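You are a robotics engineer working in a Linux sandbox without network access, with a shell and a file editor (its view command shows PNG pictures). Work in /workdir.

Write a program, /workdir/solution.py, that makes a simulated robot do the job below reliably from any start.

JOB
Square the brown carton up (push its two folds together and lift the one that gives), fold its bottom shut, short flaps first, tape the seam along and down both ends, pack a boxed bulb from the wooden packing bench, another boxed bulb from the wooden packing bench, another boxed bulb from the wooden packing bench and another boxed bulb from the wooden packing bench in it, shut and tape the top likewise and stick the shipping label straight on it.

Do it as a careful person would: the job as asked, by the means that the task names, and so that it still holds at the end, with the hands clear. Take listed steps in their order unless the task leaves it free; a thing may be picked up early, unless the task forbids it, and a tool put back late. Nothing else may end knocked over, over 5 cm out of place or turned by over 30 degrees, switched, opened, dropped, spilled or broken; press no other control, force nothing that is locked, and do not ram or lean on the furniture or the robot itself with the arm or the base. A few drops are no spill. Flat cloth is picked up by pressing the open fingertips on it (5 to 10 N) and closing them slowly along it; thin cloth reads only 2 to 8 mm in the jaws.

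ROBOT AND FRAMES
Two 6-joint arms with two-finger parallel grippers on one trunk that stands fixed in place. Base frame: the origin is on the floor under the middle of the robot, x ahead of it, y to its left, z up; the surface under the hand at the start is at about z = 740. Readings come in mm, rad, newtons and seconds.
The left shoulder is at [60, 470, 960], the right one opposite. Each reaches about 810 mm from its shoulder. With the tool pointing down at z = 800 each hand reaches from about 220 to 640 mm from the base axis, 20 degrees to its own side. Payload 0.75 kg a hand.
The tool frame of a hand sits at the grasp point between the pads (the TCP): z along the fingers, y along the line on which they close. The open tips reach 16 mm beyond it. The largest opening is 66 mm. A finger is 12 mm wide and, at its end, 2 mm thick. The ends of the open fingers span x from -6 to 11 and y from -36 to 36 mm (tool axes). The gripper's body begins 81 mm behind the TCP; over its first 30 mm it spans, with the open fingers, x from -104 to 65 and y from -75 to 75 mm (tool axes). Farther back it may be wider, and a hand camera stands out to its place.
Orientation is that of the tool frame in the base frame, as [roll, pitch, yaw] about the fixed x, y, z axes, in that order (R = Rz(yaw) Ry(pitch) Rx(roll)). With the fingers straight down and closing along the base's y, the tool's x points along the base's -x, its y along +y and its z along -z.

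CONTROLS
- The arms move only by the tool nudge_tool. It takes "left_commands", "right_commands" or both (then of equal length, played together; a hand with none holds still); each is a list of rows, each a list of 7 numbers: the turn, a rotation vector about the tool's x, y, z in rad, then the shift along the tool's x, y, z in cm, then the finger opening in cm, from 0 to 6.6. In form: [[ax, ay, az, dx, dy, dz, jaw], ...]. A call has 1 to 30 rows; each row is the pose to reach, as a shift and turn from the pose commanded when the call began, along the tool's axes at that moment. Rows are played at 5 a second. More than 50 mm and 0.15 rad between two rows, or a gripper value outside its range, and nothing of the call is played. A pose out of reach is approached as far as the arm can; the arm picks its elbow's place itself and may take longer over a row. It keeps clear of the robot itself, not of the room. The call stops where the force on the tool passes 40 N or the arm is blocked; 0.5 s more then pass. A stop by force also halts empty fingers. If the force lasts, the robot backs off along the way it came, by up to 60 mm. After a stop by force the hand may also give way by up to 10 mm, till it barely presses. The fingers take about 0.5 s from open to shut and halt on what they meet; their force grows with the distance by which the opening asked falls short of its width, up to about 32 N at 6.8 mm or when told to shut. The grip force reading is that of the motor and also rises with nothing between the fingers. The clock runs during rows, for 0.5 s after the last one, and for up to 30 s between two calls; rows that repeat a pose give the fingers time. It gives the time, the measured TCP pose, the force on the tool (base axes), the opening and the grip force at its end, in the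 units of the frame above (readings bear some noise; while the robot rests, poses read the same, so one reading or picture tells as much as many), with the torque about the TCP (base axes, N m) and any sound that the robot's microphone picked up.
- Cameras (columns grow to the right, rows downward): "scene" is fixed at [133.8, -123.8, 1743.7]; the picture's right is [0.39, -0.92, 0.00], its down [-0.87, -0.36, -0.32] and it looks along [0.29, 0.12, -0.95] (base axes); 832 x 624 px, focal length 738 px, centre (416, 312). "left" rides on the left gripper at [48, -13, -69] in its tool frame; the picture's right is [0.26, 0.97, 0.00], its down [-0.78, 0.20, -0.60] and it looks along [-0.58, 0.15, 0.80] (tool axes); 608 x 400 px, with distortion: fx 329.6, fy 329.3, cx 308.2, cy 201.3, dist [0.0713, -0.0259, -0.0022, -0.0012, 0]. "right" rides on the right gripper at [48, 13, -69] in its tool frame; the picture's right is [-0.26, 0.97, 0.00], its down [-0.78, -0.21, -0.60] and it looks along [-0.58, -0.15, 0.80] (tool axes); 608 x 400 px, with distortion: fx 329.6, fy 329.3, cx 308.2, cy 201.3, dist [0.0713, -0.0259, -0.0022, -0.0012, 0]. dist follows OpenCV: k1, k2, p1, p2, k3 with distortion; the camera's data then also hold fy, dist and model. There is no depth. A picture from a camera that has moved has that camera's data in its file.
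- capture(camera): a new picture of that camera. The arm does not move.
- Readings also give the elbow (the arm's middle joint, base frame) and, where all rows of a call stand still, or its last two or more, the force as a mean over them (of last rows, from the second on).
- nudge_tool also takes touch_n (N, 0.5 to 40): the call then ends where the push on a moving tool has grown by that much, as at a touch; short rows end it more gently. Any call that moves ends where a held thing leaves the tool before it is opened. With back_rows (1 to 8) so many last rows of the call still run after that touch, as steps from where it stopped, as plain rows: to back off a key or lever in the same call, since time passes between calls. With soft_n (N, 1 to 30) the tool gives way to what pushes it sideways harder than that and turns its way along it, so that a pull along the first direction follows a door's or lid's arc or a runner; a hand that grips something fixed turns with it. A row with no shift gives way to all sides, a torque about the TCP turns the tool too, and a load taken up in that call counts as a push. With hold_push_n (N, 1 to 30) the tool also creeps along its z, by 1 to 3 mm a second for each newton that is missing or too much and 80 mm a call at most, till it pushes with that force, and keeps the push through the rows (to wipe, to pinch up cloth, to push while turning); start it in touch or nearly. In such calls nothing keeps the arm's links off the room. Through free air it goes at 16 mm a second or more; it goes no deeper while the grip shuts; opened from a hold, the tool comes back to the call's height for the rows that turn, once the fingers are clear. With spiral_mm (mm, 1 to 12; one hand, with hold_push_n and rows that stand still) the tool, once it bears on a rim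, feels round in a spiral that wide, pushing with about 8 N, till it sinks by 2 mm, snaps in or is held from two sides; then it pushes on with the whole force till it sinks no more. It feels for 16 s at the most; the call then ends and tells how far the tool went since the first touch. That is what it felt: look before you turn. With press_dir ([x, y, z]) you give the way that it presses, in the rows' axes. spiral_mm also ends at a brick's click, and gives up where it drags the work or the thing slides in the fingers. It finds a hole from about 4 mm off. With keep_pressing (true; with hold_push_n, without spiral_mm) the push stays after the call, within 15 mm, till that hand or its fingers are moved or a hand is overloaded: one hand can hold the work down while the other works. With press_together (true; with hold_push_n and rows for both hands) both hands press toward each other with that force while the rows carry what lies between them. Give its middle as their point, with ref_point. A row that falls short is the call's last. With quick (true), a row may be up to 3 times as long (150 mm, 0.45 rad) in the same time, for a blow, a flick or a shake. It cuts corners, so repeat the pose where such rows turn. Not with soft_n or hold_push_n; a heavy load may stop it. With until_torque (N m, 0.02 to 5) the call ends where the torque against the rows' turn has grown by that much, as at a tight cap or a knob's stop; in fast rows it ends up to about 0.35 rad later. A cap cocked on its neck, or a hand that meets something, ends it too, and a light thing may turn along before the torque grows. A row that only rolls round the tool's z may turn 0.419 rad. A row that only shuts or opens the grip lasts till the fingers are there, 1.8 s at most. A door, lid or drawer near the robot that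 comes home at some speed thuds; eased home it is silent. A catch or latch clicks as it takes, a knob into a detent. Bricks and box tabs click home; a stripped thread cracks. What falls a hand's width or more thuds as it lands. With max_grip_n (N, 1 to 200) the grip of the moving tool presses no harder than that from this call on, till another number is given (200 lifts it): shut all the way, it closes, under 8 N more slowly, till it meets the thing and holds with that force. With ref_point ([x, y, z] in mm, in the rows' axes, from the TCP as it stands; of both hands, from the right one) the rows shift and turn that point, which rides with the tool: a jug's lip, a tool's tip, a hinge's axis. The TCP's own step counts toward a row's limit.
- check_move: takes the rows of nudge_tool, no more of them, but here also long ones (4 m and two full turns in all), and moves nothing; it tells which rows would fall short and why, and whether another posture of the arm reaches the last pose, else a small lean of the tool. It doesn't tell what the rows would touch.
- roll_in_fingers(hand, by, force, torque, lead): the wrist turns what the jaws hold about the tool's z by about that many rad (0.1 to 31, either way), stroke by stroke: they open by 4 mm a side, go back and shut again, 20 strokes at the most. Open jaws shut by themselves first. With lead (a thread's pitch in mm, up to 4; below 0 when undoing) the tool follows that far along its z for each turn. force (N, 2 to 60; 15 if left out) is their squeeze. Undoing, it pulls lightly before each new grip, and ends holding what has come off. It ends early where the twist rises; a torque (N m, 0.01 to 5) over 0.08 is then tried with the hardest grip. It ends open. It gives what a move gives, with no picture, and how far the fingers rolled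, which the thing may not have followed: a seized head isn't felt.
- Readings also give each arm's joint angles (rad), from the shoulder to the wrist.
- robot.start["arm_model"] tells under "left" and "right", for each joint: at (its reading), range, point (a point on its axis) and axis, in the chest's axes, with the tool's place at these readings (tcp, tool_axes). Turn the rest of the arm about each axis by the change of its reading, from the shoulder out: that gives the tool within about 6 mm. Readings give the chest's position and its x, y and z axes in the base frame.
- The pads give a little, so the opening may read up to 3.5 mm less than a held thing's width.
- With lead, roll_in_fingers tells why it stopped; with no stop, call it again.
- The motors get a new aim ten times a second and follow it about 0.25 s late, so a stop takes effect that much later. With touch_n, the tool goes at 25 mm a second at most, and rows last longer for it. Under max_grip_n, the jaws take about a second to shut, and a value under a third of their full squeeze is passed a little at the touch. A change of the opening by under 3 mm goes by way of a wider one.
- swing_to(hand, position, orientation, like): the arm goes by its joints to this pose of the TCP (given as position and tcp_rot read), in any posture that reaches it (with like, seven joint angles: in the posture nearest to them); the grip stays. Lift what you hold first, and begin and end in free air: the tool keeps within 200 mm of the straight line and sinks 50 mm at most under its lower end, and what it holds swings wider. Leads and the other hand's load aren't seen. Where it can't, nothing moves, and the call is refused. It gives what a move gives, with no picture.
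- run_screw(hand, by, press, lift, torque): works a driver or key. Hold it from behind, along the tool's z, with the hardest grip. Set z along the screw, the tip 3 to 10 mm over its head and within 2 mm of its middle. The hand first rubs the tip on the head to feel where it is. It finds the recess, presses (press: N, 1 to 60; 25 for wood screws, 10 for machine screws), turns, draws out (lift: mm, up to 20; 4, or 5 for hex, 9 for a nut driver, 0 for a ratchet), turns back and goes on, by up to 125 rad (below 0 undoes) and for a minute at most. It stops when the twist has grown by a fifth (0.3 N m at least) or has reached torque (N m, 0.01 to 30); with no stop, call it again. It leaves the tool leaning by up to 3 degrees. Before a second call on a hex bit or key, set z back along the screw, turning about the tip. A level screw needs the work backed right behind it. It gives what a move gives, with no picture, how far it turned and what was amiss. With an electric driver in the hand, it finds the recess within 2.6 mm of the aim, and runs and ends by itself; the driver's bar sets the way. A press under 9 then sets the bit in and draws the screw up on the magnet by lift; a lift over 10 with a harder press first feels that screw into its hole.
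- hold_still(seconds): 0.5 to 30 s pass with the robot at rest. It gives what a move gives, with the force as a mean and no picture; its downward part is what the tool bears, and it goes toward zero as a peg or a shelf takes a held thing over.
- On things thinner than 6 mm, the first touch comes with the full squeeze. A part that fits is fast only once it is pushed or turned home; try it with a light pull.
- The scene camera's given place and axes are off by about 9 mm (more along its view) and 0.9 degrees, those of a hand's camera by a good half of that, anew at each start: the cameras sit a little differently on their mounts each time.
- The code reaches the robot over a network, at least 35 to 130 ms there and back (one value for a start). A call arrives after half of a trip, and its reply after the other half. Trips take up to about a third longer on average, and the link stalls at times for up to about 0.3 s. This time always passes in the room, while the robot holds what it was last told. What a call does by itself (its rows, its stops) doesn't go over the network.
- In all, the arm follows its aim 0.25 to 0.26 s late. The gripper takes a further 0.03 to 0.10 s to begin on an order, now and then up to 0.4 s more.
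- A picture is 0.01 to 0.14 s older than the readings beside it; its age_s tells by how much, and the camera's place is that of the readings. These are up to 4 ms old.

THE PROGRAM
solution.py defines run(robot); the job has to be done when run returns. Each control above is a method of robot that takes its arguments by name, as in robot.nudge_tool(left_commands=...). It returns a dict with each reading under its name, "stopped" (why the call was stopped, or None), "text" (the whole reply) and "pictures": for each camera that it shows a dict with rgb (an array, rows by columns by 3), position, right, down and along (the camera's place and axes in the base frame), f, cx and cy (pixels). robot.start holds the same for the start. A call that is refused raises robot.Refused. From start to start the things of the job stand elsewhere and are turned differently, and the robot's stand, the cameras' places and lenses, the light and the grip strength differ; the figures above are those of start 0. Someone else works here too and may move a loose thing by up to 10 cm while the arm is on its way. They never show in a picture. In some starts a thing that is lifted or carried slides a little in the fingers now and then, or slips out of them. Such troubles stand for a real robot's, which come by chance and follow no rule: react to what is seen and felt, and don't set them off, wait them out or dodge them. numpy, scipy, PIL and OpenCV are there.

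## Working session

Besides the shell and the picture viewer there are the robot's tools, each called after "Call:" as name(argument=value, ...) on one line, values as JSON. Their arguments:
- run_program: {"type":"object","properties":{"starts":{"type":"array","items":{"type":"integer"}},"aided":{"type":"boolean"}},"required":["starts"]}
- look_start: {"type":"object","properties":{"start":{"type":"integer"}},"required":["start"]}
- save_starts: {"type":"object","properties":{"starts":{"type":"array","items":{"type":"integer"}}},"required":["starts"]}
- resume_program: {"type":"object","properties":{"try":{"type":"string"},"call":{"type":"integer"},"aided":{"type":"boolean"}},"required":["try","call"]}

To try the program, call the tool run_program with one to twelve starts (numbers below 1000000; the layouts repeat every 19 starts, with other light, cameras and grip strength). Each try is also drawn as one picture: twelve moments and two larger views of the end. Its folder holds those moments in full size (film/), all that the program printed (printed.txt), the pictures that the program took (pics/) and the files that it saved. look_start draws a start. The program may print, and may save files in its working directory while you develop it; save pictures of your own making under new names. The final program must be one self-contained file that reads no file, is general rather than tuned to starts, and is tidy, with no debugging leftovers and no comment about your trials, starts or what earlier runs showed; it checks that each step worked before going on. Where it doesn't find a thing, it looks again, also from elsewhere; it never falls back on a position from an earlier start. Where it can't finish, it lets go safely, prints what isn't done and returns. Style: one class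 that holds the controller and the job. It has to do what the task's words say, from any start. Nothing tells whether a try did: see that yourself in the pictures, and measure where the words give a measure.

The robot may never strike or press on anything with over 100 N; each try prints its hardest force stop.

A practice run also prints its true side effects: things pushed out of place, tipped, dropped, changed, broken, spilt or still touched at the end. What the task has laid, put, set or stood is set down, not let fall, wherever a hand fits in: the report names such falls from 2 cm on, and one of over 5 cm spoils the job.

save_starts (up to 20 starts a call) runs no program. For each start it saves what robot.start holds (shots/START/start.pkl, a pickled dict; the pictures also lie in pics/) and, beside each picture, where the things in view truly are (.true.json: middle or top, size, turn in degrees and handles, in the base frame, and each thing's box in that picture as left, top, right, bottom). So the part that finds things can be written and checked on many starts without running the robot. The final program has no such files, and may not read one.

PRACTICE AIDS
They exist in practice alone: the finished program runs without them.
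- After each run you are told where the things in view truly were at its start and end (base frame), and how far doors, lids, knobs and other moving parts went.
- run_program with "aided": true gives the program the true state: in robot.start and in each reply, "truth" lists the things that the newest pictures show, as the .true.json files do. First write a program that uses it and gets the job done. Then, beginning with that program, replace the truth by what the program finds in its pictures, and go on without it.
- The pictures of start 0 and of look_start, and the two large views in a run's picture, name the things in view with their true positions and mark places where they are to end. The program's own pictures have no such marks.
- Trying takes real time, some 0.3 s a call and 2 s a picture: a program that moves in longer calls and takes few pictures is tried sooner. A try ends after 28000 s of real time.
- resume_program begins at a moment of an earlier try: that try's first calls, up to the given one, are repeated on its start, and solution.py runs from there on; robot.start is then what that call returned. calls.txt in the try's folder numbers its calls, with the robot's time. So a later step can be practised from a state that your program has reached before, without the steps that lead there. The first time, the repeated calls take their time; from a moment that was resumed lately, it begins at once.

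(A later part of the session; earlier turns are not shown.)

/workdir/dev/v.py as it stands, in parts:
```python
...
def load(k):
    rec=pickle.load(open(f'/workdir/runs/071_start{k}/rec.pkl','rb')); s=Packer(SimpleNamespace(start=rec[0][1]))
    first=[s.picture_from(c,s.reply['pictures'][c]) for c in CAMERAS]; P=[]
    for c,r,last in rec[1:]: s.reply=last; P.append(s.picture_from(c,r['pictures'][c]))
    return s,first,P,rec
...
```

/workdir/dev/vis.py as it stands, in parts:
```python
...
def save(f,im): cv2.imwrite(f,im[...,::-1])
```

Call:
run_program(starts=[120,121,122,123,124,125,126,127,128,129], aided=false)

```text
start 120: the program ran to its end; ended at 1473 s after 641 calls; force stops 0; side effects: none; picture: runs/107_start120/film.png
truly, at the start (base frame, mm): brown carton middle [376.0, -199.0, 742.0], turned -84.0 degrees; boxed bulb middle [496.0, 120.0, 764.0], turned -8.0 degrees; brown carton inside top [326.0, -204.0, 823.0], turned -84.0 degrees; boxed bulb middle [355.0, 15.0, 764.0], turned -24.0 degrees; boxed bulb middle [365.0, 161.0, 764.0], turned -30.0 degrees; boxed bulb middle [493.0, 8.0, 764.0], turned 116.0 degrees; shipping label middle [635.0, 73.0, 815.0], turned -95.0 degrees; brown carton left bottom flap middle [280.0, -169.0, 748.0], turned to 0.0 degrees (shut 90.0, open 0.0); brown carton left wall middle [371.0, -159.0, 748.0], turned to 2.0 degrees (shut 90.0, open 0.0); brown carton front bottom flap middle [280.0, -209.0, 742.0], turned to 0.0 degrees (shut 90.0, open 0.0); brown carton left top flap middle [463.0, -149.0, 748.0], turned to 0.0 degrees (shut 90.0, open 0.0); brown carton front top flap middle [472.0, -189.0, 742.0], turned to 0.0 degrees (shut 90.0, open 0.0); brown carton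 back bottom flap middle [297.0, -368.0, 751.0], turned to 0.0 degrees (shut 90.0, open 0.0); brown carton back wall middle [393.0, -358.0, 751.0], turned to 178.0 degrees (shut 90.0, open 0.0); brown carton back top flap middle [489.0, -348.0, 751.0], turned to 0.0 degrees (shut 90.0, open 0.0); label feeder middle [661.0, 70.0, 777.0], turned -95.0 degrees
truly, at the end (base frame, mm): brown carton middle [451.0, -151.0, 797.0], turned -44.0 degrees; shipping label middle [421.0, -185.0, 855.0], turned -134.0 degrees; brown carton back top flap middle [366.0, -240.0, 853.0], turned to 90.0 degrees (shut 90.0, open 0.0); brown carton back wall middle [338.0, -270.0, 797.0], turned to 90.1 degrees (shut 90.0, open 0.0); brown carton right top flap middle [453.0, -266.0, 849.0], turned to 90.0 degrees (shut 90.0, open 0.0); brown carton right wall middle [482.0, -295.0, 797.0], turned to 89.9 degrees (shut 90.0, open 0.0); brown carton front top flap middle [423.0, -181.0, 853.0], turned to 90.2 degrees (shut 90.0, open 0.0); brown carton left top flap middle [336.0, -154.0, 849.0], turned to 89.9 degrees (shut 90.0, open 0.0); brown carton left wall middle [306.0, -126.0, 797.0], turned to 89.9 degrees (shut 90.0, open 0.0); red tape gun middle [580.0, -588.0, 769.0], turned 22.0 degrees; label feeder middle [661.0, 70.0, 777.0], turned -95.0 degrees
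truly, parts that move: brown carton left bottom flap turns from 90 (shut) to 0 (open) degrees: 0 at the start, 0 to 96 on the way, 89.7 at the end; brown carton left wall turns from 90 (shut) to 0 (open) degrees: 2 at the start, 2 to 132.8 on the way, 89.9 at the end; brown carton front bottom flap turns from 90 (shut) to 0 (open) degrees: 0 at the start, 0 to 90.3 on the way, 90 at the end; brown carton left top flap turns from 90 (shut) to 0 (open) degrees: 0 at the start, 0 to 96.5 on the way, 89.9 at the end; brown carton front top flap turns from 90 (shut) to 0 (open) degrees: 0 at the start, -40.5 to 90.3 on the way, 90.2 at the end; brown carton back bottom flap turns from 90 (shut) to 0 (open) degrees: 0 at the start, 0 to 90.3 on the way, 90 at the end; brown carton back wall turns from 90 (shut) to 0 (open) degrees: 178 at the start, 47.2 to 178 on the way, 90.1 at the end; brown carton back top flap turns from 90 (shut) to 0 (open) degrees: 0 at the start, -41 to 90.3 on the way, 90 at the end
The carton is packed, taped and labelled.

start 121: the program ran to its end; ended at 1932 s after 860 calls; force stops 0; side effects: none; picture: runs/107_start121/film.png
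truly, at the start (base frame, mm): brown carton middle [390.0, -126.0, 742.0], turned -103.0 degrees; boxed bulb middle [315.0, 192.0, 764.0], turned -4.0 degrees; brown carton inside top [342.0, -116.0, 823.0], turned -103.0 degrees; boxed bulb middle [428.0, 75.0, 764.0], turned -78.0 degrees; boxed bulb middle [317.0, 74.0, 764.0], turned -12.0 degrees; boxed bulb middle [434.0, 202.0, 764.0], turned 3.0 degrees; shipping label middle [562.0, 112.0, 815.0], turned -93.0 degrees; label feeder middle [588.0, 111.0, 777.0], turned -93.0 degrees; brown carton left bottom flap middle [309.0, -67.0, 748.0], turned to 0.0 degrees (shut 90.0, open 0.0); brown carton front bottom flap middle [296.0, -105.0, 742.0], turned to 0.0 degrees (shut 90.0, open 0.0); brown carton left wall middle [399.0, -87.0, 748.0], turned to 2.0 degrees (shut 90.0, open 0.0); brown carton back bottom flap middle [261.0, -261.0, 751.0], turned to 0.0 degrees (shut 90.0, open 0.0); brown carton back wall middle [355.0, -282.0, 751.0], turned to 178.0 degrees (shut 90.0, open 0.0); brown carton left top flap middle [489.0, -108.0, 748.0], turned to 0.0 degrees (shut 90.0, open 0.0); brown carton front top flap middle [484.0, -148.0, 742.0], turned to 0.0 degrees (shut 90.0, open 0.0); brown carton back top flap middle [449.0, -304.0, 751.0], turned to 0.0 degrees (shut 90.0, open 0.0)
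truly, at the end (base frame, mm): brown carton middle [427.0, -146.0, 797.0], turned -44.0 degrees; shipping label middle [396.0, -179.0, 855.0], turned -134.0 degrees; brown carton back top flap middle [342.0, -235.0, 853.0], turned to 90.1 degrees (shut 90.0, open 0.0); brown carton right top flap middle [429.0, -262.0, 849.0], turned to 90.0 degrees (shut 90.0, open 0.0); brown carton back wall middle [314.0, -265.0, 797.0], turned to 90.2 degrees (shut 90.0, open 0.0); brown carton right wall middle [459.0, -290.0, 797.0], turned to 89.8 degrees (shut 90.0, open 0.0); brown carton left top flap middle [312.0, -149.0, 849.0], turned to 90.0 degrees (shut 90.0, open 0.0); brown carton front top flap middle [399.0, -176.0, 853.0], turned to 90.3 degrees (shut 90.0, open 0.0); red tape gun middle [505.0, -533.0, 769.0], turned -2.0 degrees; brown carton left wall middle [283.0, -121.0, 797.0], turned to 89.8 degrees (shut 90.0, open 0.0); carton leaflet middle [647.0, -188.0, 873.0], turned -90.0 degrees
truly, parts that move: brown carton left bottom flap turns from 90 (shut) to 0 (open) degrees: 0 at the start, 0 to 96.4 on the way, 89.7 at the end; brown carton front bottom flap turns from 90 (shut) to 0 (open) degrees: 0 at the start, 0 to 90.3 on the way, 90 at the end; brown carton left wall turns from 90 (shut) to 0 (open) degrees: 2 at the start, 2 to 132.7 on the way, 89.8 at the end; brown carton back bottom flap turns from 90 (shut) to 0 (open) degrees: 0 at the start, 0 to 90.3 on the way, 90 at the end; brown carton back wall turns from 90 (shut) to 0 (open) degrees: 178 at the start, 47.3 to 178 on the way, 90.2 at the end; brown carton left top flap turns from 90 (shut) to 0 (open) degrees: 0 at the start, 0 to 96.9 on the way, 90 at the end; brown carton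 front top flap turns from 90 (shut) to 0 (open) degrees: 0 at the start, -40 to 90.3 on the way, 90.3 at the end; brown carton back top flap turns from 90 (shut) to 0 (open) degrees: 0 at the start, -42 to 90.3 on the way, 90.1 at the end
Trying to move the bulbs out of the way: it is not where it was
Trying to tape the bottom: the arm was stopped
Trying to tape the top: the arm was stopped
The carton is packed, taped and labelled.

start 122: the program ran to its end; ended at 2021 s after 898 calls; force stops 0; side effects: none; picture: runs/107_start122/film.png
truly, at the start (base frame, mm): brown carton middle [385.0, -109.0, 742.0], turned -82.0 degrees; boxed bulb middle [342.0, 121.0, 764.0], turned -4.0 degrees; brown carton inside top [336.0, -116.0, 823.0], turned -82.0 degrees; boxed bulb middle [462.0, 106.0, 764.0], turned 159.0 degrees; boxed bulb middle [369.0, 192.0, 764.0], turned 1.0 degrees; boxed bulb middle [562.0, 208.0, 764.0], turned 19.0 degrees; shipping label middle [678.0, 167.0, 815.0], turned -89.0 degrees; brown carton left bottom flap middle [288.0, -82.0, 748.0], turned to 0.0 degrees (shut 90.0, open 0.0); brown carton front bottom flap middle [290.0, -122.0, 742.0], turned to 0.0 degrees (shut 90.0, open 0.0); brown carton left wall middle [379.0, -69.0, 748.0], turned to 2.0 degrees (shut 90.0, open 0.0); brown carton left top flap middle [471.0, -57.0, 748.0], turned to 0.0 degrees (shut 90.0, open 0.0); brown carton front top flap middle [480.0, -96.0, 742.0], turned to 0.0 degrees (shut 90.0, open 0.0); brown carton back bottom flap middle [312.0, -281.0, 751.0], turned to 0.0 degrees (shut 90.0, open 0.0); brown carton back wall middle [407.0, -268.0, 751.0], turned to 178.0 degrees (shut 90.0, open 0.0); brown carton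 right bottom flap middle [321.0, -320.0, 745.0], turned to -0.0 degrees (shut 90.0, open 0.0); brown carton right wall middle [413.0, -307.0, 745.0], turned to 2.0 degrees (shut 90.0, open 0.0)
truly, at the end (base frame, mm): brown carton middle [449.0, -148.0, 797.0], turned -43.0 degrees; shipping label middle [416.0, -187.0, 855.0], turned -133.0 degrees; brown carton back top flap middle [365.0, -238.0, 853.0], turned to 90.0 degrees (shut 90.0, open 0.0); brown carton back wall middle [337.0, -268.0, 797.0], turned to 90.1 degrees (shut 90.0, open 0.0); brown carton right wall middle [482.0, -291.0, 797.0], turned to 89.9 degrees (shut 90.0, open 0.0); brown carton front top flap middle [421.0, -178.0, 853.0], turned to 90.3 degrees (shut 90.0, open 0.0); brown carton left top flap middle [334.0, -152.0, 849.0], turned to 90.0 degrees (shut 90.0, open 0.0); brown carton back bottom flap middle [365.0, -238.0, 742.0], turned to 90.0 degrees (shut 90.0, open 0.0); red tape gun middle [493.0, -491.0, 769.0], turned -13.0 degrees; brown carton left wall middle [304.0, -125.0, 797.0], turned to 89.9 degrees (shut 90.0, open 0.0); label feeder middle [704.0, 168.0, 777.0], turned -89.0 degrees
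truly, parts that move: brown carton left bottom flap turns from 90 (shut) to 0 (open) degrees: 0 at the start, 0 to 96 on the way, 89.7 at the end; brown carton front bottom flap turns from 90 (shut) to 0 (open) degrees: 0 at the start, 0 to 90.3 on the way, 90.1 at the end; brown carton left wall turns from 90 (shut) to 0 (open) degrees: 2 at the start, 2 to 133.3 on the way, 89.9 at the end; brown carton left top flap turns from 90 (shut) to 0 (open) degrees: 0 at the start, 0 to 96.2 on the way, 90 at the end; brown carton front top flap turns from 90 (shut) to 0 (open) degrees: 0 at the start, -42.2 to 90.3 on the way, 90.3 at the end; brown carton back bottom flap turns from 90 (shut) to 0 (open) degrees: 0 at the start, 0 to 90.3 on the way, 90 at the end; brown carton back wall turns from 90 (shut) to 0 (open) degrees: 178 at the start, 46.7 to 178 on the way, 90.1 at the end; brown carton right bottom flap turns from 90 (shut) to 0 (open) degrees: -0 at the start, -0 to 95.9 on the way, 89.7 at the end
Trying to square the carton up: the carton is not where it was
Trying to stand the carton on end: the carton is not where it was
Trying to tape the bottom: the carton is not where it was
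Trying to turn the carton over: the carton is not where it was
Trying to turn the carton over: the carton is not where it was
Trying to pack bulb 3: the arm was stopped
Trying to fold the top shut: the carton is not where it was
Trying to tape the top: the carton is not where it was
Getting clear: the arm was stopped
The carton is packed, taped and labelled.

start 123: the program ran to its end; ended at 1562 s after 702 calls; force stops 0; side effects: none; picture: runs/107_start123/film.png
truly, at the start (base frame, mm): brown carton middle [405.0, -106.0, 742.0], turned -78.0 degrees; boxed bulb middle [484.0, 74.0, 764.0], turned 2.0 degrees; brown carton inside top [357.0, -116.0, 823.0], turned -78.0 degrees; boxed bulb middle [463.0, 151.0, 764.0], turned 1.0 degrees; boxed bulb middle [347.0, 85.0, 764.0], turned 9.0 degrees; boxed bulb middle [347.0, 188.0, 764.0], turned 23.0 degrees; shipping label middle [589.0, 140.0, 815.0], turned -89.0 degrees; brown carton left bottom flap middle [307.0, -86.0, 748.0], turned to 0.0 degrees (shut 90.0, open 0.0); brown carton left wall middle [397.0, -67.0, 748.0], turned to 2.0 degrees (shut 90.0, open 0.0); brown carton front bottom flap middle [311.0, -126.0, 742.0], turned to 0.0 degrees (shut 90.0, open 0.0); brown carton left top flap middle [487.0, -47.0, 748.0], turned to 0.0 degrees (shut 90.0, open 0.0); brown carton front top flap middle [500.0, -86.0, 742.0], turned to 0.0 degrees (shut 90.0, open 0.0); brown carton back bottom flap middle [344.0, -282.0, 751.0], turned to 0.0 degrees (shut 90.0, open 0.0); brown carton back wall middle [439.0, -262.0, 751.0], turned to 178.0 degrees (shut 90.0, open 0.0); brown carton back top flap middle [533.0, -242.0, 751.0], turned to 0.0 degrees (shut 90.0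, open 0.0); label feeder middle [615.0, 141.0, 777.0], turned -89.0 degrees
truly, at the end (base frame, mm): brown carton middle [444.0, -148.0, 797.0], turned -44.0 degrees; shipping label middle [407.0, -180.0, 855.0], turned -135.0 degrees; brown carton back top flap middle [358.0, -236.0, 853.0], turned to 90.0 degrees (shut 90.0, open 0.0); brown carton back wall middle [330.0, -265.0, 797.0], turned to 90.1 degrees (shut 90.0, open 0.0); brown carton right top flap middle [445.0, -263.0, 849.0], turned to 90.0 degrees (shut 90.0, open 0.0); brown carton right wall middle [474.0, -291.0, 797.0], turned to 89.9 degrees (shut 90.0, open 0.0); brown carton front top flap middle [416.0, -177.0, 853.0], turned to 90.3 degrees (shut 90.0, open 0.0); brown carton left top flap middle [329.0, -149.0, 849.0], turned to 90.0 degrees (shut 90.0, open 0.0); brown carton left wall middle [300.0, -121.0, 797.0], turned to 89.9 degrees (shut 90.0, open 0.0); label feeder middle [615.0, 141.0, 777.0], turned -89.0 degrees; red tape gun middle [593.0, -573.0, 769.0], turned 8.0 degrees
truly, parts that move: brown carton left bottom flap turns from 90 (shut) to 0 (open) degrees: 0 at the start, 0 to 96.2 on the way, 89.7 at the end; brown carton left wall turns from 90 (shut) to 0 (open) degrees: 2 at the start, 2 to 132.3 on the way, 89.9 at the end; brown carton front bottom flap turns from 90 (shut) to 0 (open) degrees: 0 at the start, 0 to 90.3 on the way, 90 at the end; brown carton left top flap turns from 90 (shut) to 0 (open) degrees: 0 at the start, 0 to 96.6 on the way, 90 at the end; brown carton front top flap turns from 90 (shut) to 0 (open) degrees: 0 at the start, -41.2 to 90.3 on the way, 90.3 at the end; brown carton back bottom flap turns from 90 (shut) to 0 (open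) degrees: 0 at the start, 0 to 90.3 on the way, 90 at the end; brown carton back wall turns from 90 (shut) to 0 (open) degrees: 178 at the start, 47.7 to 178 on the way, 90.1 at the end; brown carton back top flap turns from 90 (shut) to 0 (open) degrees: 0 at the start, -40.4 to 90.3 on the way, 90 at the end
Trying to move the bulbs out of the way: it is not where it was
Trying to pack bulb 3: it is not where it was
The carton is packed, taped and labelled.

start 124: the program ran to its end; ended at 1732 s after 753 calls; force stops 0; side effects: none; picture: runs/107_start124/film.png
truly, at the start (base frame, mm): brown carton middle [390.0, -40.0, 742.0], turned -90.0 degrees; boxed bulb middle [467.0, 173.0, 764.0], turned 148.0 degrees; brown carton inside top [340.0, -40.0, 823.0], turned -90.0 degrees; boxed bulb middle [309.0, 265.0, 764.0], turned -4.0 degrees; boxed bulb middle [435.0, 264.0, 764.0], turned 5.0 degrees; boxed bulb middle [303.0, 170.0, 764.0], turned 3.0 degrees; shipping label middle [575.0, 215.0, 815.0], turned -90.0 degrees; brown carton left bottom flap middle [298.0, 0.0, 748.0], turned to 0.0 degrees (shut 90.0, open 0.0); brown carton front bottom flap middle [294.0, -40.0, 742.0], turned to 0.0 degrees (shut 90.0, open 0.0); brown carton left wall middle [390.0, 0.0, 748.0], turned to 2.0 degrees (shut 90.0, open 0.0); label feeder middle [601.0, 215.0, 777.0], turned -90.0 degrees; brown carton back bottom flap middle [294.0, -200.0, 751.0], turned to 0.0 degrees (shut 90.0, open 0.0); brown carton left top flap middle [482.0, 0.0, 748.0], turned to 0.0 degrees (shut 90.0, open 0.0); brown carton back wall middle [390.0, -200.0, 751.0], turned to 178.0 degrees (shut 90.0, open 0.0); brown carton front top flap middle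 [486.0, -40.0, 742.0], turned to 0.0 degrees (shut 90.0, open 0.0); brown carton back top flap middle [486.0, -200.0, 751.0], turned to 0.0 degrees (shut 90.0, open 0.0)
truly, at the end (base frame, mm): brown carton middle [423.0, -150.0, 797.0], turned -44.0 degrees; shipping label middle [390.0, -184.0, 855.0], turned -134.0 degrees; brown carton back top flap middle [338.0, -239.0, 853.0], turned to 90.1 degrees (shut 90.0, open 0.0); brown carton right top flap middle [425.0, -266.0, 849.0], turned to 90.0 degrees (shut 90.0, open 0.0); brown carton back wall middle [310.0, -268.0, 797.0], turned to 90.2 degrees (shut 90.0, open 0.0); red tape gun middle [425.0, -451.0, 769.0], turned 4.0 degrees; brown carton right wall middle [454.0, -294.0, 797.0], turned to 89.8 degrees (shut 90.0, open 0.0); brown carton front top flap middle [395.0, -180.0, 853.0], turned to 90.3 degrees (shut 90.0, open 0.0); brown carton left top flap middle [308.0, -153.0, 849.0], turned to 90.0 degrees (shut 90.0, open 0.0); brown carton left wall middle [279.0, -125.0, 797.0], turned to 89.8 degrees (shut 90.0, open 0.0); label feeder middle [601.0, 215.0, 777.0], turned -90.0 degrees; carton leaflet middle [642.0, -90.0, 873.0], turned -90.0 degrees
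truly, parts that move: brown carton left bottom flap turns from 90 (shut) to 0 (open) degrees: 0 at the start, 0 to 96.5 on the way, 89.7 at the end; brown carton front bottom flap turns from 90 (shut) to 0 (open) degrees: 0 at the start, 0 to 90.3 on the way, 90 at the end; brown carton left wall turns from 90 (shut) to 0 (open) degrees: 2 at the start, 2 to 131.7 on the way, 89.8 at the end; brown carton back bottom flap turns from 90 (shut) to 0 (open) degrees: 0 at the start, 0 to 90.3 on the way, 90 at the end; brown carton left top flap turns from 90 (shut) to 0 (open) degrees: 0 at the start, 0 to 96.9 on the way, 90 at the end; brown carton back wall turns from 90 (shut) to 0 (open) degrees: 178 at the start, 48.3 to 178 on the way, 90.2 at the end; brown carton front top flap turns from 90 (shut) to 0 (open) degrees: 0 at the start, -41.5 to 90.3 on the way, 90.3 at the end; brown carton back top flap turns from 90 (shut) to 0 (open) degrees: 0 at the start, -40.8 to 90.3 on the way, 90.1 at the end
Trying to tape the top: the arm was stopped
The carton is packed, taped and labelled.

start 125: the program ran to its end; ended at 2227 s after 931 calls; force stops 0; side effects: none; picture: runs/107_start125/film.png
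truly, at the start (base frame, mm): boxed bulb middle [540.0, 179.0, 764.0], turned -13.0 degrees; brown carton inside top [316.0, -136.0, 823.0], turned -74.0 degrees; boxed bulb middle [335.0, 136.0, 764.0], turned 0.0 degrees; boxed bulb middle [330.0, 241.0, 764.0], turned 13.0 degrees; boxed bulb middle [494.0, 77.0, 764.0], turned 58.0 degrees; shipping label middle [645.0, 216.0, 815.0], turned -98.0 degrees; brown carton left wall middle [353.0, -84.0, 748.0], turned to 2.0 degrees (shut 90.0, open 0.0); brown carton left bottom flap middle [264.0, -110.0, 748.0], turned to 0.0 degrees (shut 90.0, open 0.0); brown carton front bottom flap middle [272.0, -150.0, 742.0], turned to 0.0 degrees (shut 90.0, open 0.0); brown carton left top flap middle [441.0, -58.0, 748.0], turned to 0.0 degrees (shut 90.0, open 0.0); brown carton front top flap middle [456.0, -95.0, 742.0], turned to 0.0 degrees (shut 90.0, open 0.0); brown carton back wall middle [409.0, -276.0, 751.0], turned to 178.0 degrees (shut 90.0, open 0.0); brown carton back bottom flap middle [317.0, -303.0, 751.0], turned to 0.0 degrees (shut 90.0, open 0.0); brown carton back top flap middle [502.0, -248.0, 751.0], turned to 0.0 degrees (shut 90.0, open 0.0); label feeder middle [671.0, 212.0, 777.0], turned -98.0 degrees; carton leaflet middle [694.0, -164.0, 873.0], turned -89.0 degrees
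truly, at the end (base frame, mm): brown carton middle [449.0, -147.0, 797.0], turned -44.0 degrees; shipping label middle [414.0, -177.0, 855.0], turned -133.0 degrees; brown carton back top flap middle [364.0, -236.0, 853.0], turned to 90.1 degrees (shut 90.0, open 0.0); brown carton back wall middle [336.0, -266.0, 797.0], turned to 90.2 degrees (shut 90.0, open 0.0); brown carton right top flap middle [451.0, -262.0, 849.0], turned to 90.0 degrees (shut 90.0, open 0.0); brown carton right wall middle [481.0, -291.0, 797.0], turned to 89.8 degrees (shut 90.0, open 0.0); brown carton front top flap middle [421.0, -176.0, 853.0], turned to 90.3 degrees (shut 90.0, open 0.0); brown carton left top flap middle [334.0, -150.0, 849.0], turned to 90.0 degrees (shut 90.0, open 0.0); brown carton left wall middle [304.0, -122.0, 797.0], turned to 89.8 degrees (shut 90.0, open 0.0); red tape gun middle [506.0, -539.0, 769.0], turned 22.0 degrees; label feeder middle [671.0, 212.0, 777.0], turned -98.0 degrees
truly, parts that move: brown carton left wall turns from 90 (shut) to 0 (open) degrees: 2 at the start, 2 to 133.1 on the way, 89.8 at the end; brown carton left bottom flap turns from 90 (shut) to 0 (open) degrees: 0 at the start, 0 to 95.9 on the way, 89.7 at the end; brown carton front bottom flap turns from 90 (shut) to 0 (open) degrees: 0 at the start, 0 to 90.3 on the way, 90 at the end; brown carton left top flap turns from 90 (shut) to 0 (open) degrees: 0 at the start, 0 to 95.9 on the way, 90 at the end; brown carton front top flap turns from 90 (shut) to 0 (open) degrees: 0 at the start, -41.7 to 90.3 on the way, 90.3 at the end; brown carton back wall turns from 90 (shut) to 0 (open) degrees: 178 at the start, 46.9 to 178 on the way, 90.2 at the end; brown carton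 back bottom flap turns from 90 (shut) to 0 (open) degrees: 0 at the start, 0 to 90.3 on the way, 90 at the end; brown carton back top flap turns from 90 (shut) to 0 (open) degrees: 0 at the start, -40.1 to 90.3 on the way, 90.1 at the end
Trying to tape the bottom: the arm was stopped
Trying to tape the top: the pictures show that it did not work
Trying to tape the top: the arm was stopped
The carton is packed, taped and labelled.

start 126: the program ran to its end; ended at 1575 s after 699 calls; force stops 0; side effects: none; picture: runs/107_start126/film.png
truly, at the start (base frame, mm): brown carton middle [361.0, -160.0, 742.0], turned -74.0 degrees; boxed bulb middle [532.0, 24.0, 764.0], turned -5.0 degrees; brown carton inside top [313.0, -174.0, 823.0], turned -74.0 degrees; boxed bulb middle [382.0, 34.0, 764.0], turned -2.0 degrees; boxed bulb middle [364.0, 146.0, 764.0], turned -30.0 degrees; boxed bulb middle [488.0, 128.0, 764.0], turned 17.0 degrees; shipping label middle [629.0, 134.0, 815.0], turned -91.0 degrees; brown carton left top flap middle [438.0, -95.0, 748.0], turned to 0.0 degrees (shut 90.0, open 0.0); label feeder middle [655.0, 134.0, 777.0], turned -91.0 degrees; brown carton left bottom flap middle [261.0, -147.0, 748.0], turned to 0.0 degrees (shut 90.0, open 0.0); brown carton left wall middle [349.0, -121.0, 748.0], turned to 2.0 degrees (shut 90.0, open 0.0); brown carton front bottom flap middle [268.0, -187.0, 742.0], turned to 0.0 degrees (shut 90.0, open 0.0); brown carton front top flap middle [453.0, -133.0, 742.0], turned to 0.0 degrees (shut 90.0, open 0.0); brown carton back bottom flap middle [313.0, -340.0, 751.0], turned to 0.0 degrees (shut 90.0, open 0.0); brown carton back wall middle [406.0, -313.0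, 751.0], turned to 178.0 degrees (shut 90.0, open 0.0); brown carton back top flap middle [498.0, -286.0, 751.0], turned to 0.0 degrees (shut 90.0, open 0.0)
truly, at the end (base frame, mm): brown carton middle [453.0, -153.0, 797.0], turned -45.0 degrees; shipping label middle [420.0, -187.0, 855.0], turned -135.0 degrees; brown carton back top flap middle [367.0, -241.0, 853.0], turned to 90.1 degrees (shut 90.0, open 0.0); brown carton back wall middle [339.0, -270.0, 797.0], turned to 90.2 degrees (shut 90.0, open 0.0); brown carton right top flap middle [454.0, -268.0, 849.0], turned to 90.0 degrees (shut 90.0, open 0.0); brown carton right wall middle [483.0, -297.0, 797.0], turned to 89.8 degrees (shut 90.0, open 0.0); brown carton front top flap middle [425.0, -182.0, 853.0], turned to 90.3 degrees (shut 90.0, open 0.0); brown carton left top flap middle [338.0, -154.0, 849.0], turned to 90.0 degrees (shut 90.0, open 0.0); brown carton left wall middle [309.0, -126.0, 797.0], turned to 89.8 degrees (shut 90.0, open 0.0); red tape gun middle [536.0, -637.0, 769.0], turned -7.0 degrees; label feeder middle [655.0, 134.0, 777.0], turned -92.0 degrees
truly, parts that move: brown carton left top flap turns from 90 (shut) to 0 (open) degrees: 0 at the start, 0 to 96.2 on the way, 90 at the end; brown carton left bottom flap turns from 90 (shut) to 0 (open) degrees: 0 at the start, 0 to 96.2 on the way, 89.7 at the end; brown carton left wall turns from 90 (shut) to 0 (open) degrees: 2 at the start, 2 to 132.9 on the way, 89.8 at the end; brown carton front bottom flap turns from 90 (shut) to 0 (open) degrees: 0 at the start, 0 to 90.3 on the way, 90 at the end; brown carton front top flap turns from 90 (shut) to 0 (open) degrees: 0 at the start, -42.5 to 90.3 on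 the way, 90.3 at the end; brown carton back bottom flap turns from 90 (shut) to 0 (open) degrees: 0 at the start, 0 to 90.3 on the way, 90 at the end; brown carton back wall turns from 90 (shut) to 0 (open) degrees: 178 at the start, 47.1 to 178 on the way, 90.2 at the end; brown carton back top flap turns from 90 (shut) to 0 (open) degrees: 0 at the start, -40.4 to 90.3 on the way, 90.1 at the end
Trying to move the bulbs out of the way: it is not where it was
The carton is packed, taped and labelled.

start 127: the program ran to its end; ended at 1617 s after 720 calls; force stops 0; side effects: none; picture: runs/107_start127/film.png
truly, at the start (base frame, mm): brown carton middle [390.0, -117.0, 742.0], turned -80.0 degrees; boxed bulb middle [496.0, 71.0, 764.0], turned 21.0 degrees; brown carton inside top [341.0, -126.0, 823.0], turned -80.0 degrees; boxed bulb middle [340.0, 120.0, 764.0], turned 18.0 degrees; boxed bulb middle [337.0, 257.0, 764.0], turned -4.0 degrees; boxed bulb middle [521.0, 216.0, 764.0], turned 13.0 degrees; shipping label middle [631.0, 168.0, 815.0], turned -97.0 degrees; brown carton left wall middle [383.0, -78.0, 748.0], turned to 2.0 degrees (shut 90.0, open 0.0); brown carton left bottom flap middle [292.0, -94.0, 748.0], turned to 0.0 degrees (shut 90.0, open 0.0); brown carton front bottom flap middle [295.0, -134.0, 742.0], turned to 0.0 degrees (shut 90.0, open 0.0); brown carton left top flap middle [474.0, -62.0, 748.0], turned to 0.0 degrees (shut 90.0, open 0.0); brown carton front top flap middle [485.0, -101.0, 742.0], turned to 0.0 degrees (shut 90.0, open 0.0); brown carton back wall middle [418.0, -275.0, 751.0], turned to 178.0 degrees (shut 90.0, open 0.0); brown carton back bottom flap middle [323.0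, -292.0, 751.0], turned to 0.0 degrees (shut 90.0, open 0.0); brown carton back top flap middle [513.0, -258.0, 751.0], turned to 0.0 degrees (shut 90.0, open 0.0); carton leaflet middle [692.0, -153.0, 873.0], turned -92.0 degrees
truly, at the end (base frame, mm): brown carton middle [443.0, -154.0, 797.0], turned -44.0 degrees; shipping label middle [410.0, -188.0, 855.0], turned -135.0 degrees; brown carton back top flap middle [357.0, -242.0, 853.0], turned to 90.1 degrees (shut 90.0, open 0.0); brown carton back wall middle [329.0, -271.0, 797.0], turned to 90.2 degrees (shut 90.0, open 0.0); brown carton right top flap middle [444.0, -269.0, 849.0], turned to 90.0 degrees (shut 90.0, open 0.0); brown carton right wall middle [473.0, -298.0, 797.0], turned to 89.8 degrees (shut 90.0, open 0.0); brown carton front top flap middle [415.0, -183.0, 853.0], turned to 90.3 degrees (shut 90.0, open 0.0); brown carton left top flap middle [328.0, -156.0, 849.0], turned to 90.0 degrees (shut 90.0, open 0.0); brown carton left wall middle [299.0, -127.0, 797.0], turned to 89.8 degrees (shut 90.0, open 0.0); red tape gun middle [561.0, -489.0, 769.0], turned -14.0 degrees; label feeder middle [657.0, 165.0, 777.0], turned -97.0 degrees
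truly, parts that move: brown carton left wall turns from 90 (shut) to 0 (open) degrees: 2 at the start, 2 to 133.2 on the way, 89.8 at the end; brown carton left bottom flap turns from 90 (shut) to 0 (open) degrees: 0 at the start, 0 to 95.9 on the way, 89.7 at the end; brown carton front bottom flap turns from 90 (shut) to 0 (open) degrees: 0 at the start, -0.1 to 90.3 on the way, 90 at the end; brown carton left top flap turns from 90 (shut) to 0 (open) degrees: 0 at the start, 0 to 96.2 on the way, 90 at the end; brown carton front top flap turns from 90 (shut) to 0 (open) degrees: 0 at the start, -42.9 to 90.3 on the way, 90.3 at the end; brown carton back wall turns from 90 (shut) to 0 (open) degrees: 178 at the start, 46.8 to 178 on the way, 90.2 at the end; brown carton back bottom flap turns from 90 (shut) to 0 (open) degrees: 0 at the start, -0.2 to 90.3 on the way, 90 at the end; brown carton back top flap turns from 90 (shut) to 0 (open) degrees: 0 at the start, -39.8 to 90.3 on the way, 90.1 at the end
The carton is packed, taped and labelled.

start 128: the program ran to its end; ended at 1607 s after 713 calls; force stops 0; side effects: none; picture: runs/107_start128/film.png
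truly, at the start (base frame, mm): brown carton middle [440.0, -90.0, 742.0], turned -90.0 degrees; boxed bulb middle [353.0, 120.0, 764.0], turned 3.0 degrees; brown carton inside top [390.0, -90.0, 823.0], turned -90.0 degrees; boxed bulb middle [536.0, 111.0, 764.0], turned -102.0 degrees; boxed bulb middle [485.0, 214.0, 764.0], turned 5.0 degrees; boxed bulb middle [359.0, 215.0, 764.0], turned -4.0 degrees; shipping label middle [625.0, 165.0, 815.0], turned -90.0 degrees; brown carton left bottom flap middle [348.0, -50.0, 748.0], turned to 0.0 degrees (shut 90.0, open 0.0); brown carton front bottom flap middle [344.0, -90.0, 742.0], turned to 0.0 degrees (shut 90.0, open 0.0); brown carton left wall middle [440.0, -50.0, 748.0], turned to 2.0 degrees (shut 90.0, open 0.0); brown carton left top flap middle [532.0, -50.0, 748.0], turned to 0.0 degrees (shut 90.0, open 0.0); brown carton back bottom flap middle [344.0, -250.0, 751.0], turned to 0.0 degrees (shut 90.0, open 0.0); brown carton front top flap middle [536.0, -90.0, 742.0], turned to 0.0 degrees (shut 90.0, open 0.0); brown carton back wall middle [440.0, -250.0, 751.0], turned to 178.0 degrees (shut 90.0, open 0.0); label feeder middle [651.0, 165.0, 777.0], turned -90.0 degrees; brown carton back top flap middle [536.0, -250.0, 751.0], turned to 0.0 degrees (shut 90.0, open 0.0)
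truly, at the end (base frame, mm): brown carton middle [448.0, -150.0, 797.0], turned -44.0 degrees; shipping label middle [413.0, -185.0, 855.0], turned -134.0 degrees; brown carton back top flap middle [362.0, -238.0, 853.0], turned to 90.1 degrees (shut 90.0, open 0.0); brown carton back wall middle [333.0, -267.0, 797.0], turned to 90.2 degrees (shut 90.0, open 0.0); brown carton right top flap middle [449.0, -265.0, 849.0], turned to 90.0 degrees (shut 90.0, open 0.0); brown carton right wall middle [478.0, -294.0, 797.0], turned to 89.8 degrees (shut 90.0, open 0.0); brown carton front top flap middle [419.0, -179.0, 853.0], turned to 90.3 degrees (shut 90.0, open 0.0); brown carton left top flap middle [332.0, -152.0, 849.0], turned to 90.0 degrees (shut 90.0, open 0.0); brown carton left wall middle [303.0, -123.0, 797.0], turned to 89.8 degrees (shut 90.0, open 0.0); red tape gun middle [511.0, -521.0, 769.0], turned -3.0 degrees; label feeder middle [651.0, 165.0, 777.0], turned -90.0 degrees
truly, parts that move: brown carton left bottom flap turns from 90 (shut) to 0 (open) degrees: 0 at the start, 0 to 96 on the way, 89.7 at the end; brown carton front bottom flap turns from 90 (shut) to 0 (open) degrees: 0 at the start, 0 to 90.3 on the way, 90 at the end; brown carton left wall turns from 90 (shut) to 0 (open) degrees: 2 at the start, 2 to 132.5 on the way, 89.8 at the end; brown carton left top flap turns from 90 (shut) to 0 (open) degrees: 0 at the start, 0 to 96.2 on the way, 90 at the end; brown carton back bottom flap turns from 90 (shut) to 0 (open) degrees: 0 at the start, 0 to 90.3 on the way, 90 at the end; brown carton front top flap turns from 90 (shut) to 0 (open) degrees: 0 at the start, -42.6 to 90.3 on the way, 90.3 at the end; brown carton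 back wall turns from 90 (shut) to 0 (open) degrees: 178 at the start, 47.5 to 178 on the way, 90.2 at the end; brown carton back top flap turns from 90 (shut) to 0 (open) degrees: 0 at the start, -40.3 to 90.3 on the way, 90.1 at the end
Trying to tape the bottom: the arm was stopped
Trying to put the tape gun back: the arm was stopped
The carton is packed, taped and labelled.

start 129: the program ran to its end; ended at 1736 s after 763 calls; force stops 0; side effects: none; picture: runs/107_start129/film.png
truly, at the start (base frame, mm): brown carton middle [390.0, -140.0, 742.0], turned -90.0 degrees; boxed bulb middle [435.0, 164.0, 764.0], turned 5.0 degrees; brown carton inside top [340.0, -140.0, 823.0], turned -90.0 degrees; boxed bulb middle [450.0, 67.0, 764.0], turned -64.0 degrees; boxed bulb middle [309.0, 165.0, 764.0], turned -4.0 degrees; boxed bulb middle [303.0, 70.0, 764.0], turned 3.0 degrees; shipping label middle [575.0, 115.0, 815.0], turned -90.0 degrees; brown carton left bottom flap middle [298.0, -100.0, 748.0], turned to 0.0 degrees (shut 90.0, open 0.0); brown carton left wall middle [390.0, -100.0, 748.0], turned to 2.0 degrees (shut 90.0, open 0.0); brown carton front bottom flap middle [294.0, -140.0, 742.0], turned to 0.0 degrees (shut 90.0, open 0.0); brown carton left top flap middle [482.0, -100.0, 748.0], turned to 0.0 degrees (shut 90.0, open 0.0); brown carton front top flap middle [486.0, -140.0, 742.0], turned to 0.0 degrees (shut 90.0, open 0.0); brown carton back bottom flap middle [294.0, -300.0, 751.0], turned to 0.0 degrees (shut 90.0, open 0.0); brown carton back wall middle [390.0, -300.0, 751.0], turned to 178.0 degrees (shut 90.0, open 0.0); brown carton back top flap middle [486.0, -300.0, 751.0], turned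 to 0.0 degrees (shut 90.0, open 0.0); carton leaflet middle [642.0, -190.0, 873.0], turned -90.0 degrees
truly, at the end (base frame, mm): brown carton middle [420.0, -149.0, 797.0], turned -44.0 degrees; shipping label middle [386.0, -182.0, 855.0], turned -135.0 degrees; brown carton back top flap middle [334.0, -237.0, 853.0], turned to 90.1 degrees (shut 90.0, open 0.0); brown carton right top flap middle [421.0, -265.0, 849.0], turned to 90.0 degrees (shut 90.0, open 0.0); brown carton back wall middle [306.0, -266.0, 797.0], turned to 90.2 degrees (shut 90.0, open 0.0); brown carton right wall middle [450.0, -293.0, 797.0], turned to 89.8 degrees (shut 90.0, open 0.0); red tape gun middle [425.0, -550.0, 769.0], turned 5.0 degrees; brown carton front top flap middle [392.0, -178.0, 853.0], turned to 90.3 degrees (shut 90.0, open 0.0); brown carton left top flap middle [305.0, -151.0, 849.0], turned to 90.0 degrees (shut 90.0, open 0.0); brown carton left wall middle [276.0, -123.0, 797.0], turned to 89.8 degrees (shut 90.0, open 0.0); label feeder middle [601.0, 115.0, 777.0], turned -90.0 degrees; carton leaflet middle [642.0, -190.0, 873.0], turned -90.0 degrees
truly, parts that move: brown carton left bottom flap turns from 90 (shut) to 0 (open) degrees: 0 at the start, 0 to 96 on the way, 89.7 at the end; brown carton left wall turns from 90 (shut) to 0 (open) degrees: 2 at the start, 2 to 132.2 on the way, 89.8 at the end; brown carton front bottom flap turns from 90 (shut) to 0 (open) degrees: 0 at the start, 0 to 90.3 on the way, 90 at the end; brown carton left top flap turns from 90 (shut) to 0 (open) degrees: 0 at the start, 0 to 96.2 on the way, 90 at the end; brown carton front top flap turns from 90 (shut) to 0 (open) degrees: 0 at the start, -42.3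 to 90.3 on the way, 90.3 at the end; brown carton back bottom flap turns from 90 (shut) to 0 (open) degrees: 0 at the start, 0 to 90.3 on the way, 90 at the end; brown carton back wall turns from 90 (shut) to 0 (open) degrees: 178 at the start, 47.8 to 178 on the way, 90.2 at the end; brown carton back top flap turns from 90 (shut) to 0 (open) degrees: 0 at the start, -39.1 to 90.3 on the way, 90.1 at the end
Trying to tape the top: the pictures show that it did not work
The carton is packed, taped and labelled.
```

```bash
cd /workdir; cat > dev/ends2.py <<'E'
import sys,glob,os,re
import numpy as np
from PIL import Image, ImageDraw
rows=[]
for R in sys.argv[1:]:
    files=sorted(glob.glob(f'/workdir/runs/{R}/pics/*.png'),key=lambda f:int(os.path.basename(f).split('_')[0]))
    w=''.join(os.path.basename(f).split('_')[1][0] for f in files)
    ks=[m.end()+24 for m in re.finditer(r'lllll?r[rl]*?lrs',w[24:])]
    print(R,[os.path.basename(files[k-1])[:3] for k in ks])
    for k in ks:
        for f in files[k-3:k-1]:
            im=Image.open(f).convert('RGB').crop((200,115,400,275)).rotate(180)
            a=np.asarray(im).astype(float); a=np.clip(a/np.percentile(a,97)*235,0,255).astype(np.uint8)
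            im=Image.fromarray(a); ImageDraw.Draw(im).text((2,2),R[9:]+' '+os.path.basename(f)[:5],fill=(255,0,0)); rows.append(np.asarray(im))
while len(rows)%8: rows.append(rows[0]*0)
Image.fromarray(np.vstack([np.hstack(rows[i:i+8]) for i in range(0,len(rows),8)])).save('/tmp/m.png')
E
python3 dev/ends2.py 107_start12{0,1,2,3,4,5,6,7,8,9}
```

```text
107_start120 ['339', '624']
107_start121 ['388', '798']
107_start122 ['460', '891']
107_start123 ['376', '687']
107_start124 ['331', '641', '731']
107_start125 ['397', '701', '815', '922']
107_start126 ['372', '677']
107_start127 ['338', '706']
107_start128 ['353', '701']
107_start129 ['344', '648', '742']
```

View /tmp/m.png

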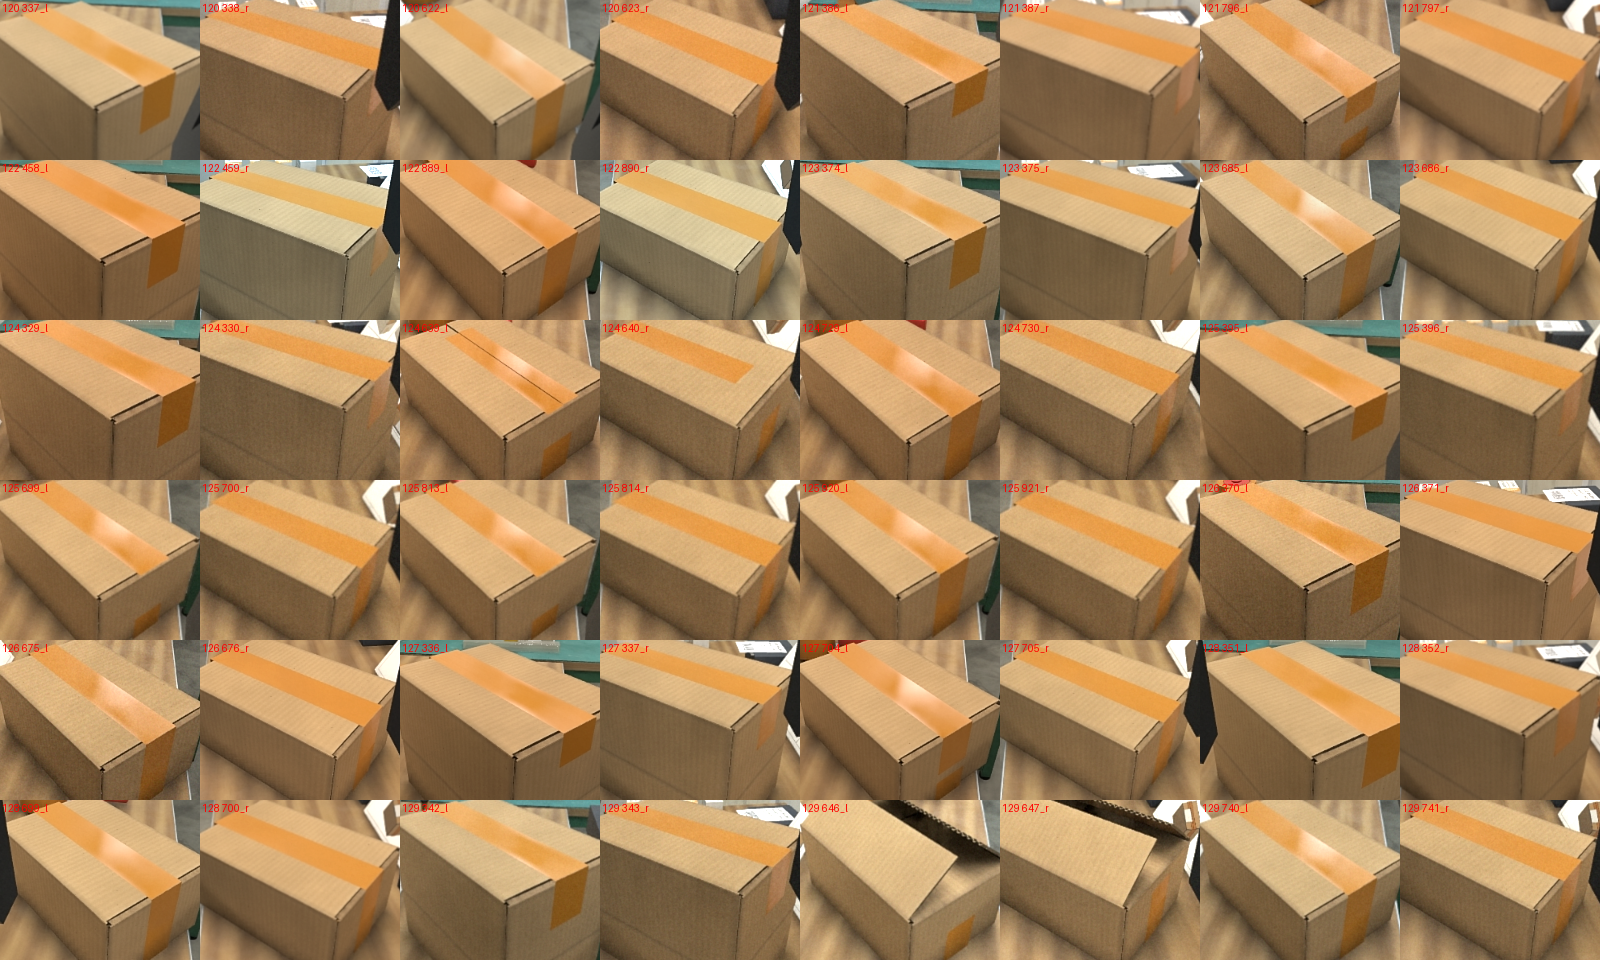

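```bash
cd /workdir; cat > /tmp/b.py <<'E'
import glob,os,re,json
import numpy as np
from PIL import Image, ImageDraw
def crop(f,P,h=95):
    d=json.load(open(f[:-4]+'.json')); v=np.array(P)-d['position']; z=v@d['along']
    u,w=d['cx']+d['f']*(v@d['right'])/z,d['cy']+d['f']*(v@d['down'])/z; r=h*900/z
    return Image.open(f).convert('RGB').crop((int(u-r*1.25),int(w-r*1.25),int(u+r*1.25),int(w+r*1.25))).resize((260,260),Image.LANCZOS)
M=Image.new('RGB',(260*5,260*4))
for n,k in enumerate(range(120,130)):
    files=sorted(glob.glob(f'runs/107_start{k}/pics/*.png'),key=lambda f:int(os.path.basename(f).split('_')[0]))
    w=''.join(os.path.basename(f).split('_')[1][0] for f in files)
    ends=[m.end() for m in re.finditer(r'lslrs',w[24:])]
    tapes=[m.end() for m in re.finditer(r'lllll?r[rl]*?lrs',w[24:])]
    e=[x for x in ends if tapes[0]<x<tapes[1]][-1]+24
    a=crop(files[e-1],[385,5,800]); ImageDraw.Draw(a).text((3,3),f'{k} {os.path.basename(files[e-1])}',fill=(255,255,0)); M.paste(a,(n%5*260,n//5*260))
    f=[f for f in files if 'left' in f][-1]
    b=Image.open(f).convert('RGB').crop((190,85,420,315)).rotate(180).resize((260,260)); ImageDraw.Draw(b).text((3,3),f'{k} {os.path.basename(f)}',fill=(255,0,0)); M.paste(b,(n%5*260,(2+n//5)*260))
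M.save('/tmp/m.png')
E
python3 /tmp/b.py; cmp solution.py runs/107_start120/solution.py && echo same; grep -n -i "start [0-9]\|trial\|debug\|truth\|aided\|pickle\|open(" solution.py; grep -n "#" solution.py | grep -v -- "-----" | cut -c1-150 | head -50
```

```text
same
20:# The arms: links, joint ranges, and how the soft joints give way.
24:STIFFNESS = np.array([68, 265, 200, 36, 65, 12.0])  # N m / rad
25:FRICTION = np.array([3, 11, 7.5, 4, 4, 3]) / 1000  # rad by which a joint trails its aim
26:SAG = np.array([0, 15, 12, 80, 25, 0]) / 1000  # rad for each m of gravity's lever
29:PLATFORM = 170  # how far the robot's own stand reaches ahead
31:# Where the hand cameras sit on the tools; the pictures' data give the same.
35:# Joint angles from which each hand's camera surveys the bench.
41:# How far off things may be (mm and rad): six joints and a mount, one picture, a thing on the bench.
47:EDGE_NOISE = 2.5  # pixels
48:CLEAR_EDGE = 0.04  # change of brightness for each pixel
52:# The things. A carton's frame lies in the middle of its walls: y along the seam, z up.
58:BULB_ROOM = np.array(list(product(range(-52, 53, 26), range(-42, 43, 21), [0])))  # with the fingers beside it
60:GUN_MASS_CENTRE = np.array([-105, 50, 0])  # from the roller: x to the nose, y to the roll's side
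62:HANDLE = np.array([-226, 34, 0])  # where it is held: far enough back for its end to pass between the fingers
65:HANDLE_PLAY = 6.3  # how far a push on the roller turns the handle in the fingers
66:TOP = 58  # the shut flaps' outer face
67:FLOOR = -50  # the inner face of the shut bottom
77:# Forces.
82:LOOSE_GRIPS = 9, 6.5, 12  # these let the gun's handle swivel between the pads
270:# A shape is a list of parallelograms, whose sides show as edges and which hide what lies behind
271:# them, and a list of spots, each a point and the colour that it has.
523:        self.error = {c: np.zeros(12) for c in CAMERAS}  # true minus read: six joints, then the mount
524:        self.on_tool = {}  # where the readings put each hand's camera
525:        self.fingers = {}  # the pixels that a hand's open fingers cover
526:        self.slack = {h: np.zeros(6) for h in HANDS}  # the side from which friction holds each joint
527:        self.load = {h: None for h in HANDS}  # weight and centre of what a hand carries
530:        self.again = 0  # how often the step in hand has gone wrong
531:        self.folds = None  # the carton's shear and flaps; None while it is a flat blank
532:        self.doubts = []  # the states that the carton may still be in, if it was not seen since
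533:        self.missed_at = None  # where the scene camera last failed to show the carton
534:        self.taken_from = None  # where the left hand took the bulb that it holds
536:        self.handle_missed = False  # whether the last try to shift the gun by its handle failed
538:        self.label_twist = 0  # of the hand against the label, where the arm would not reach otherwise
1282:            # An untaped tube would shear shut unless both fingertips of a hand lie across its wall.
```

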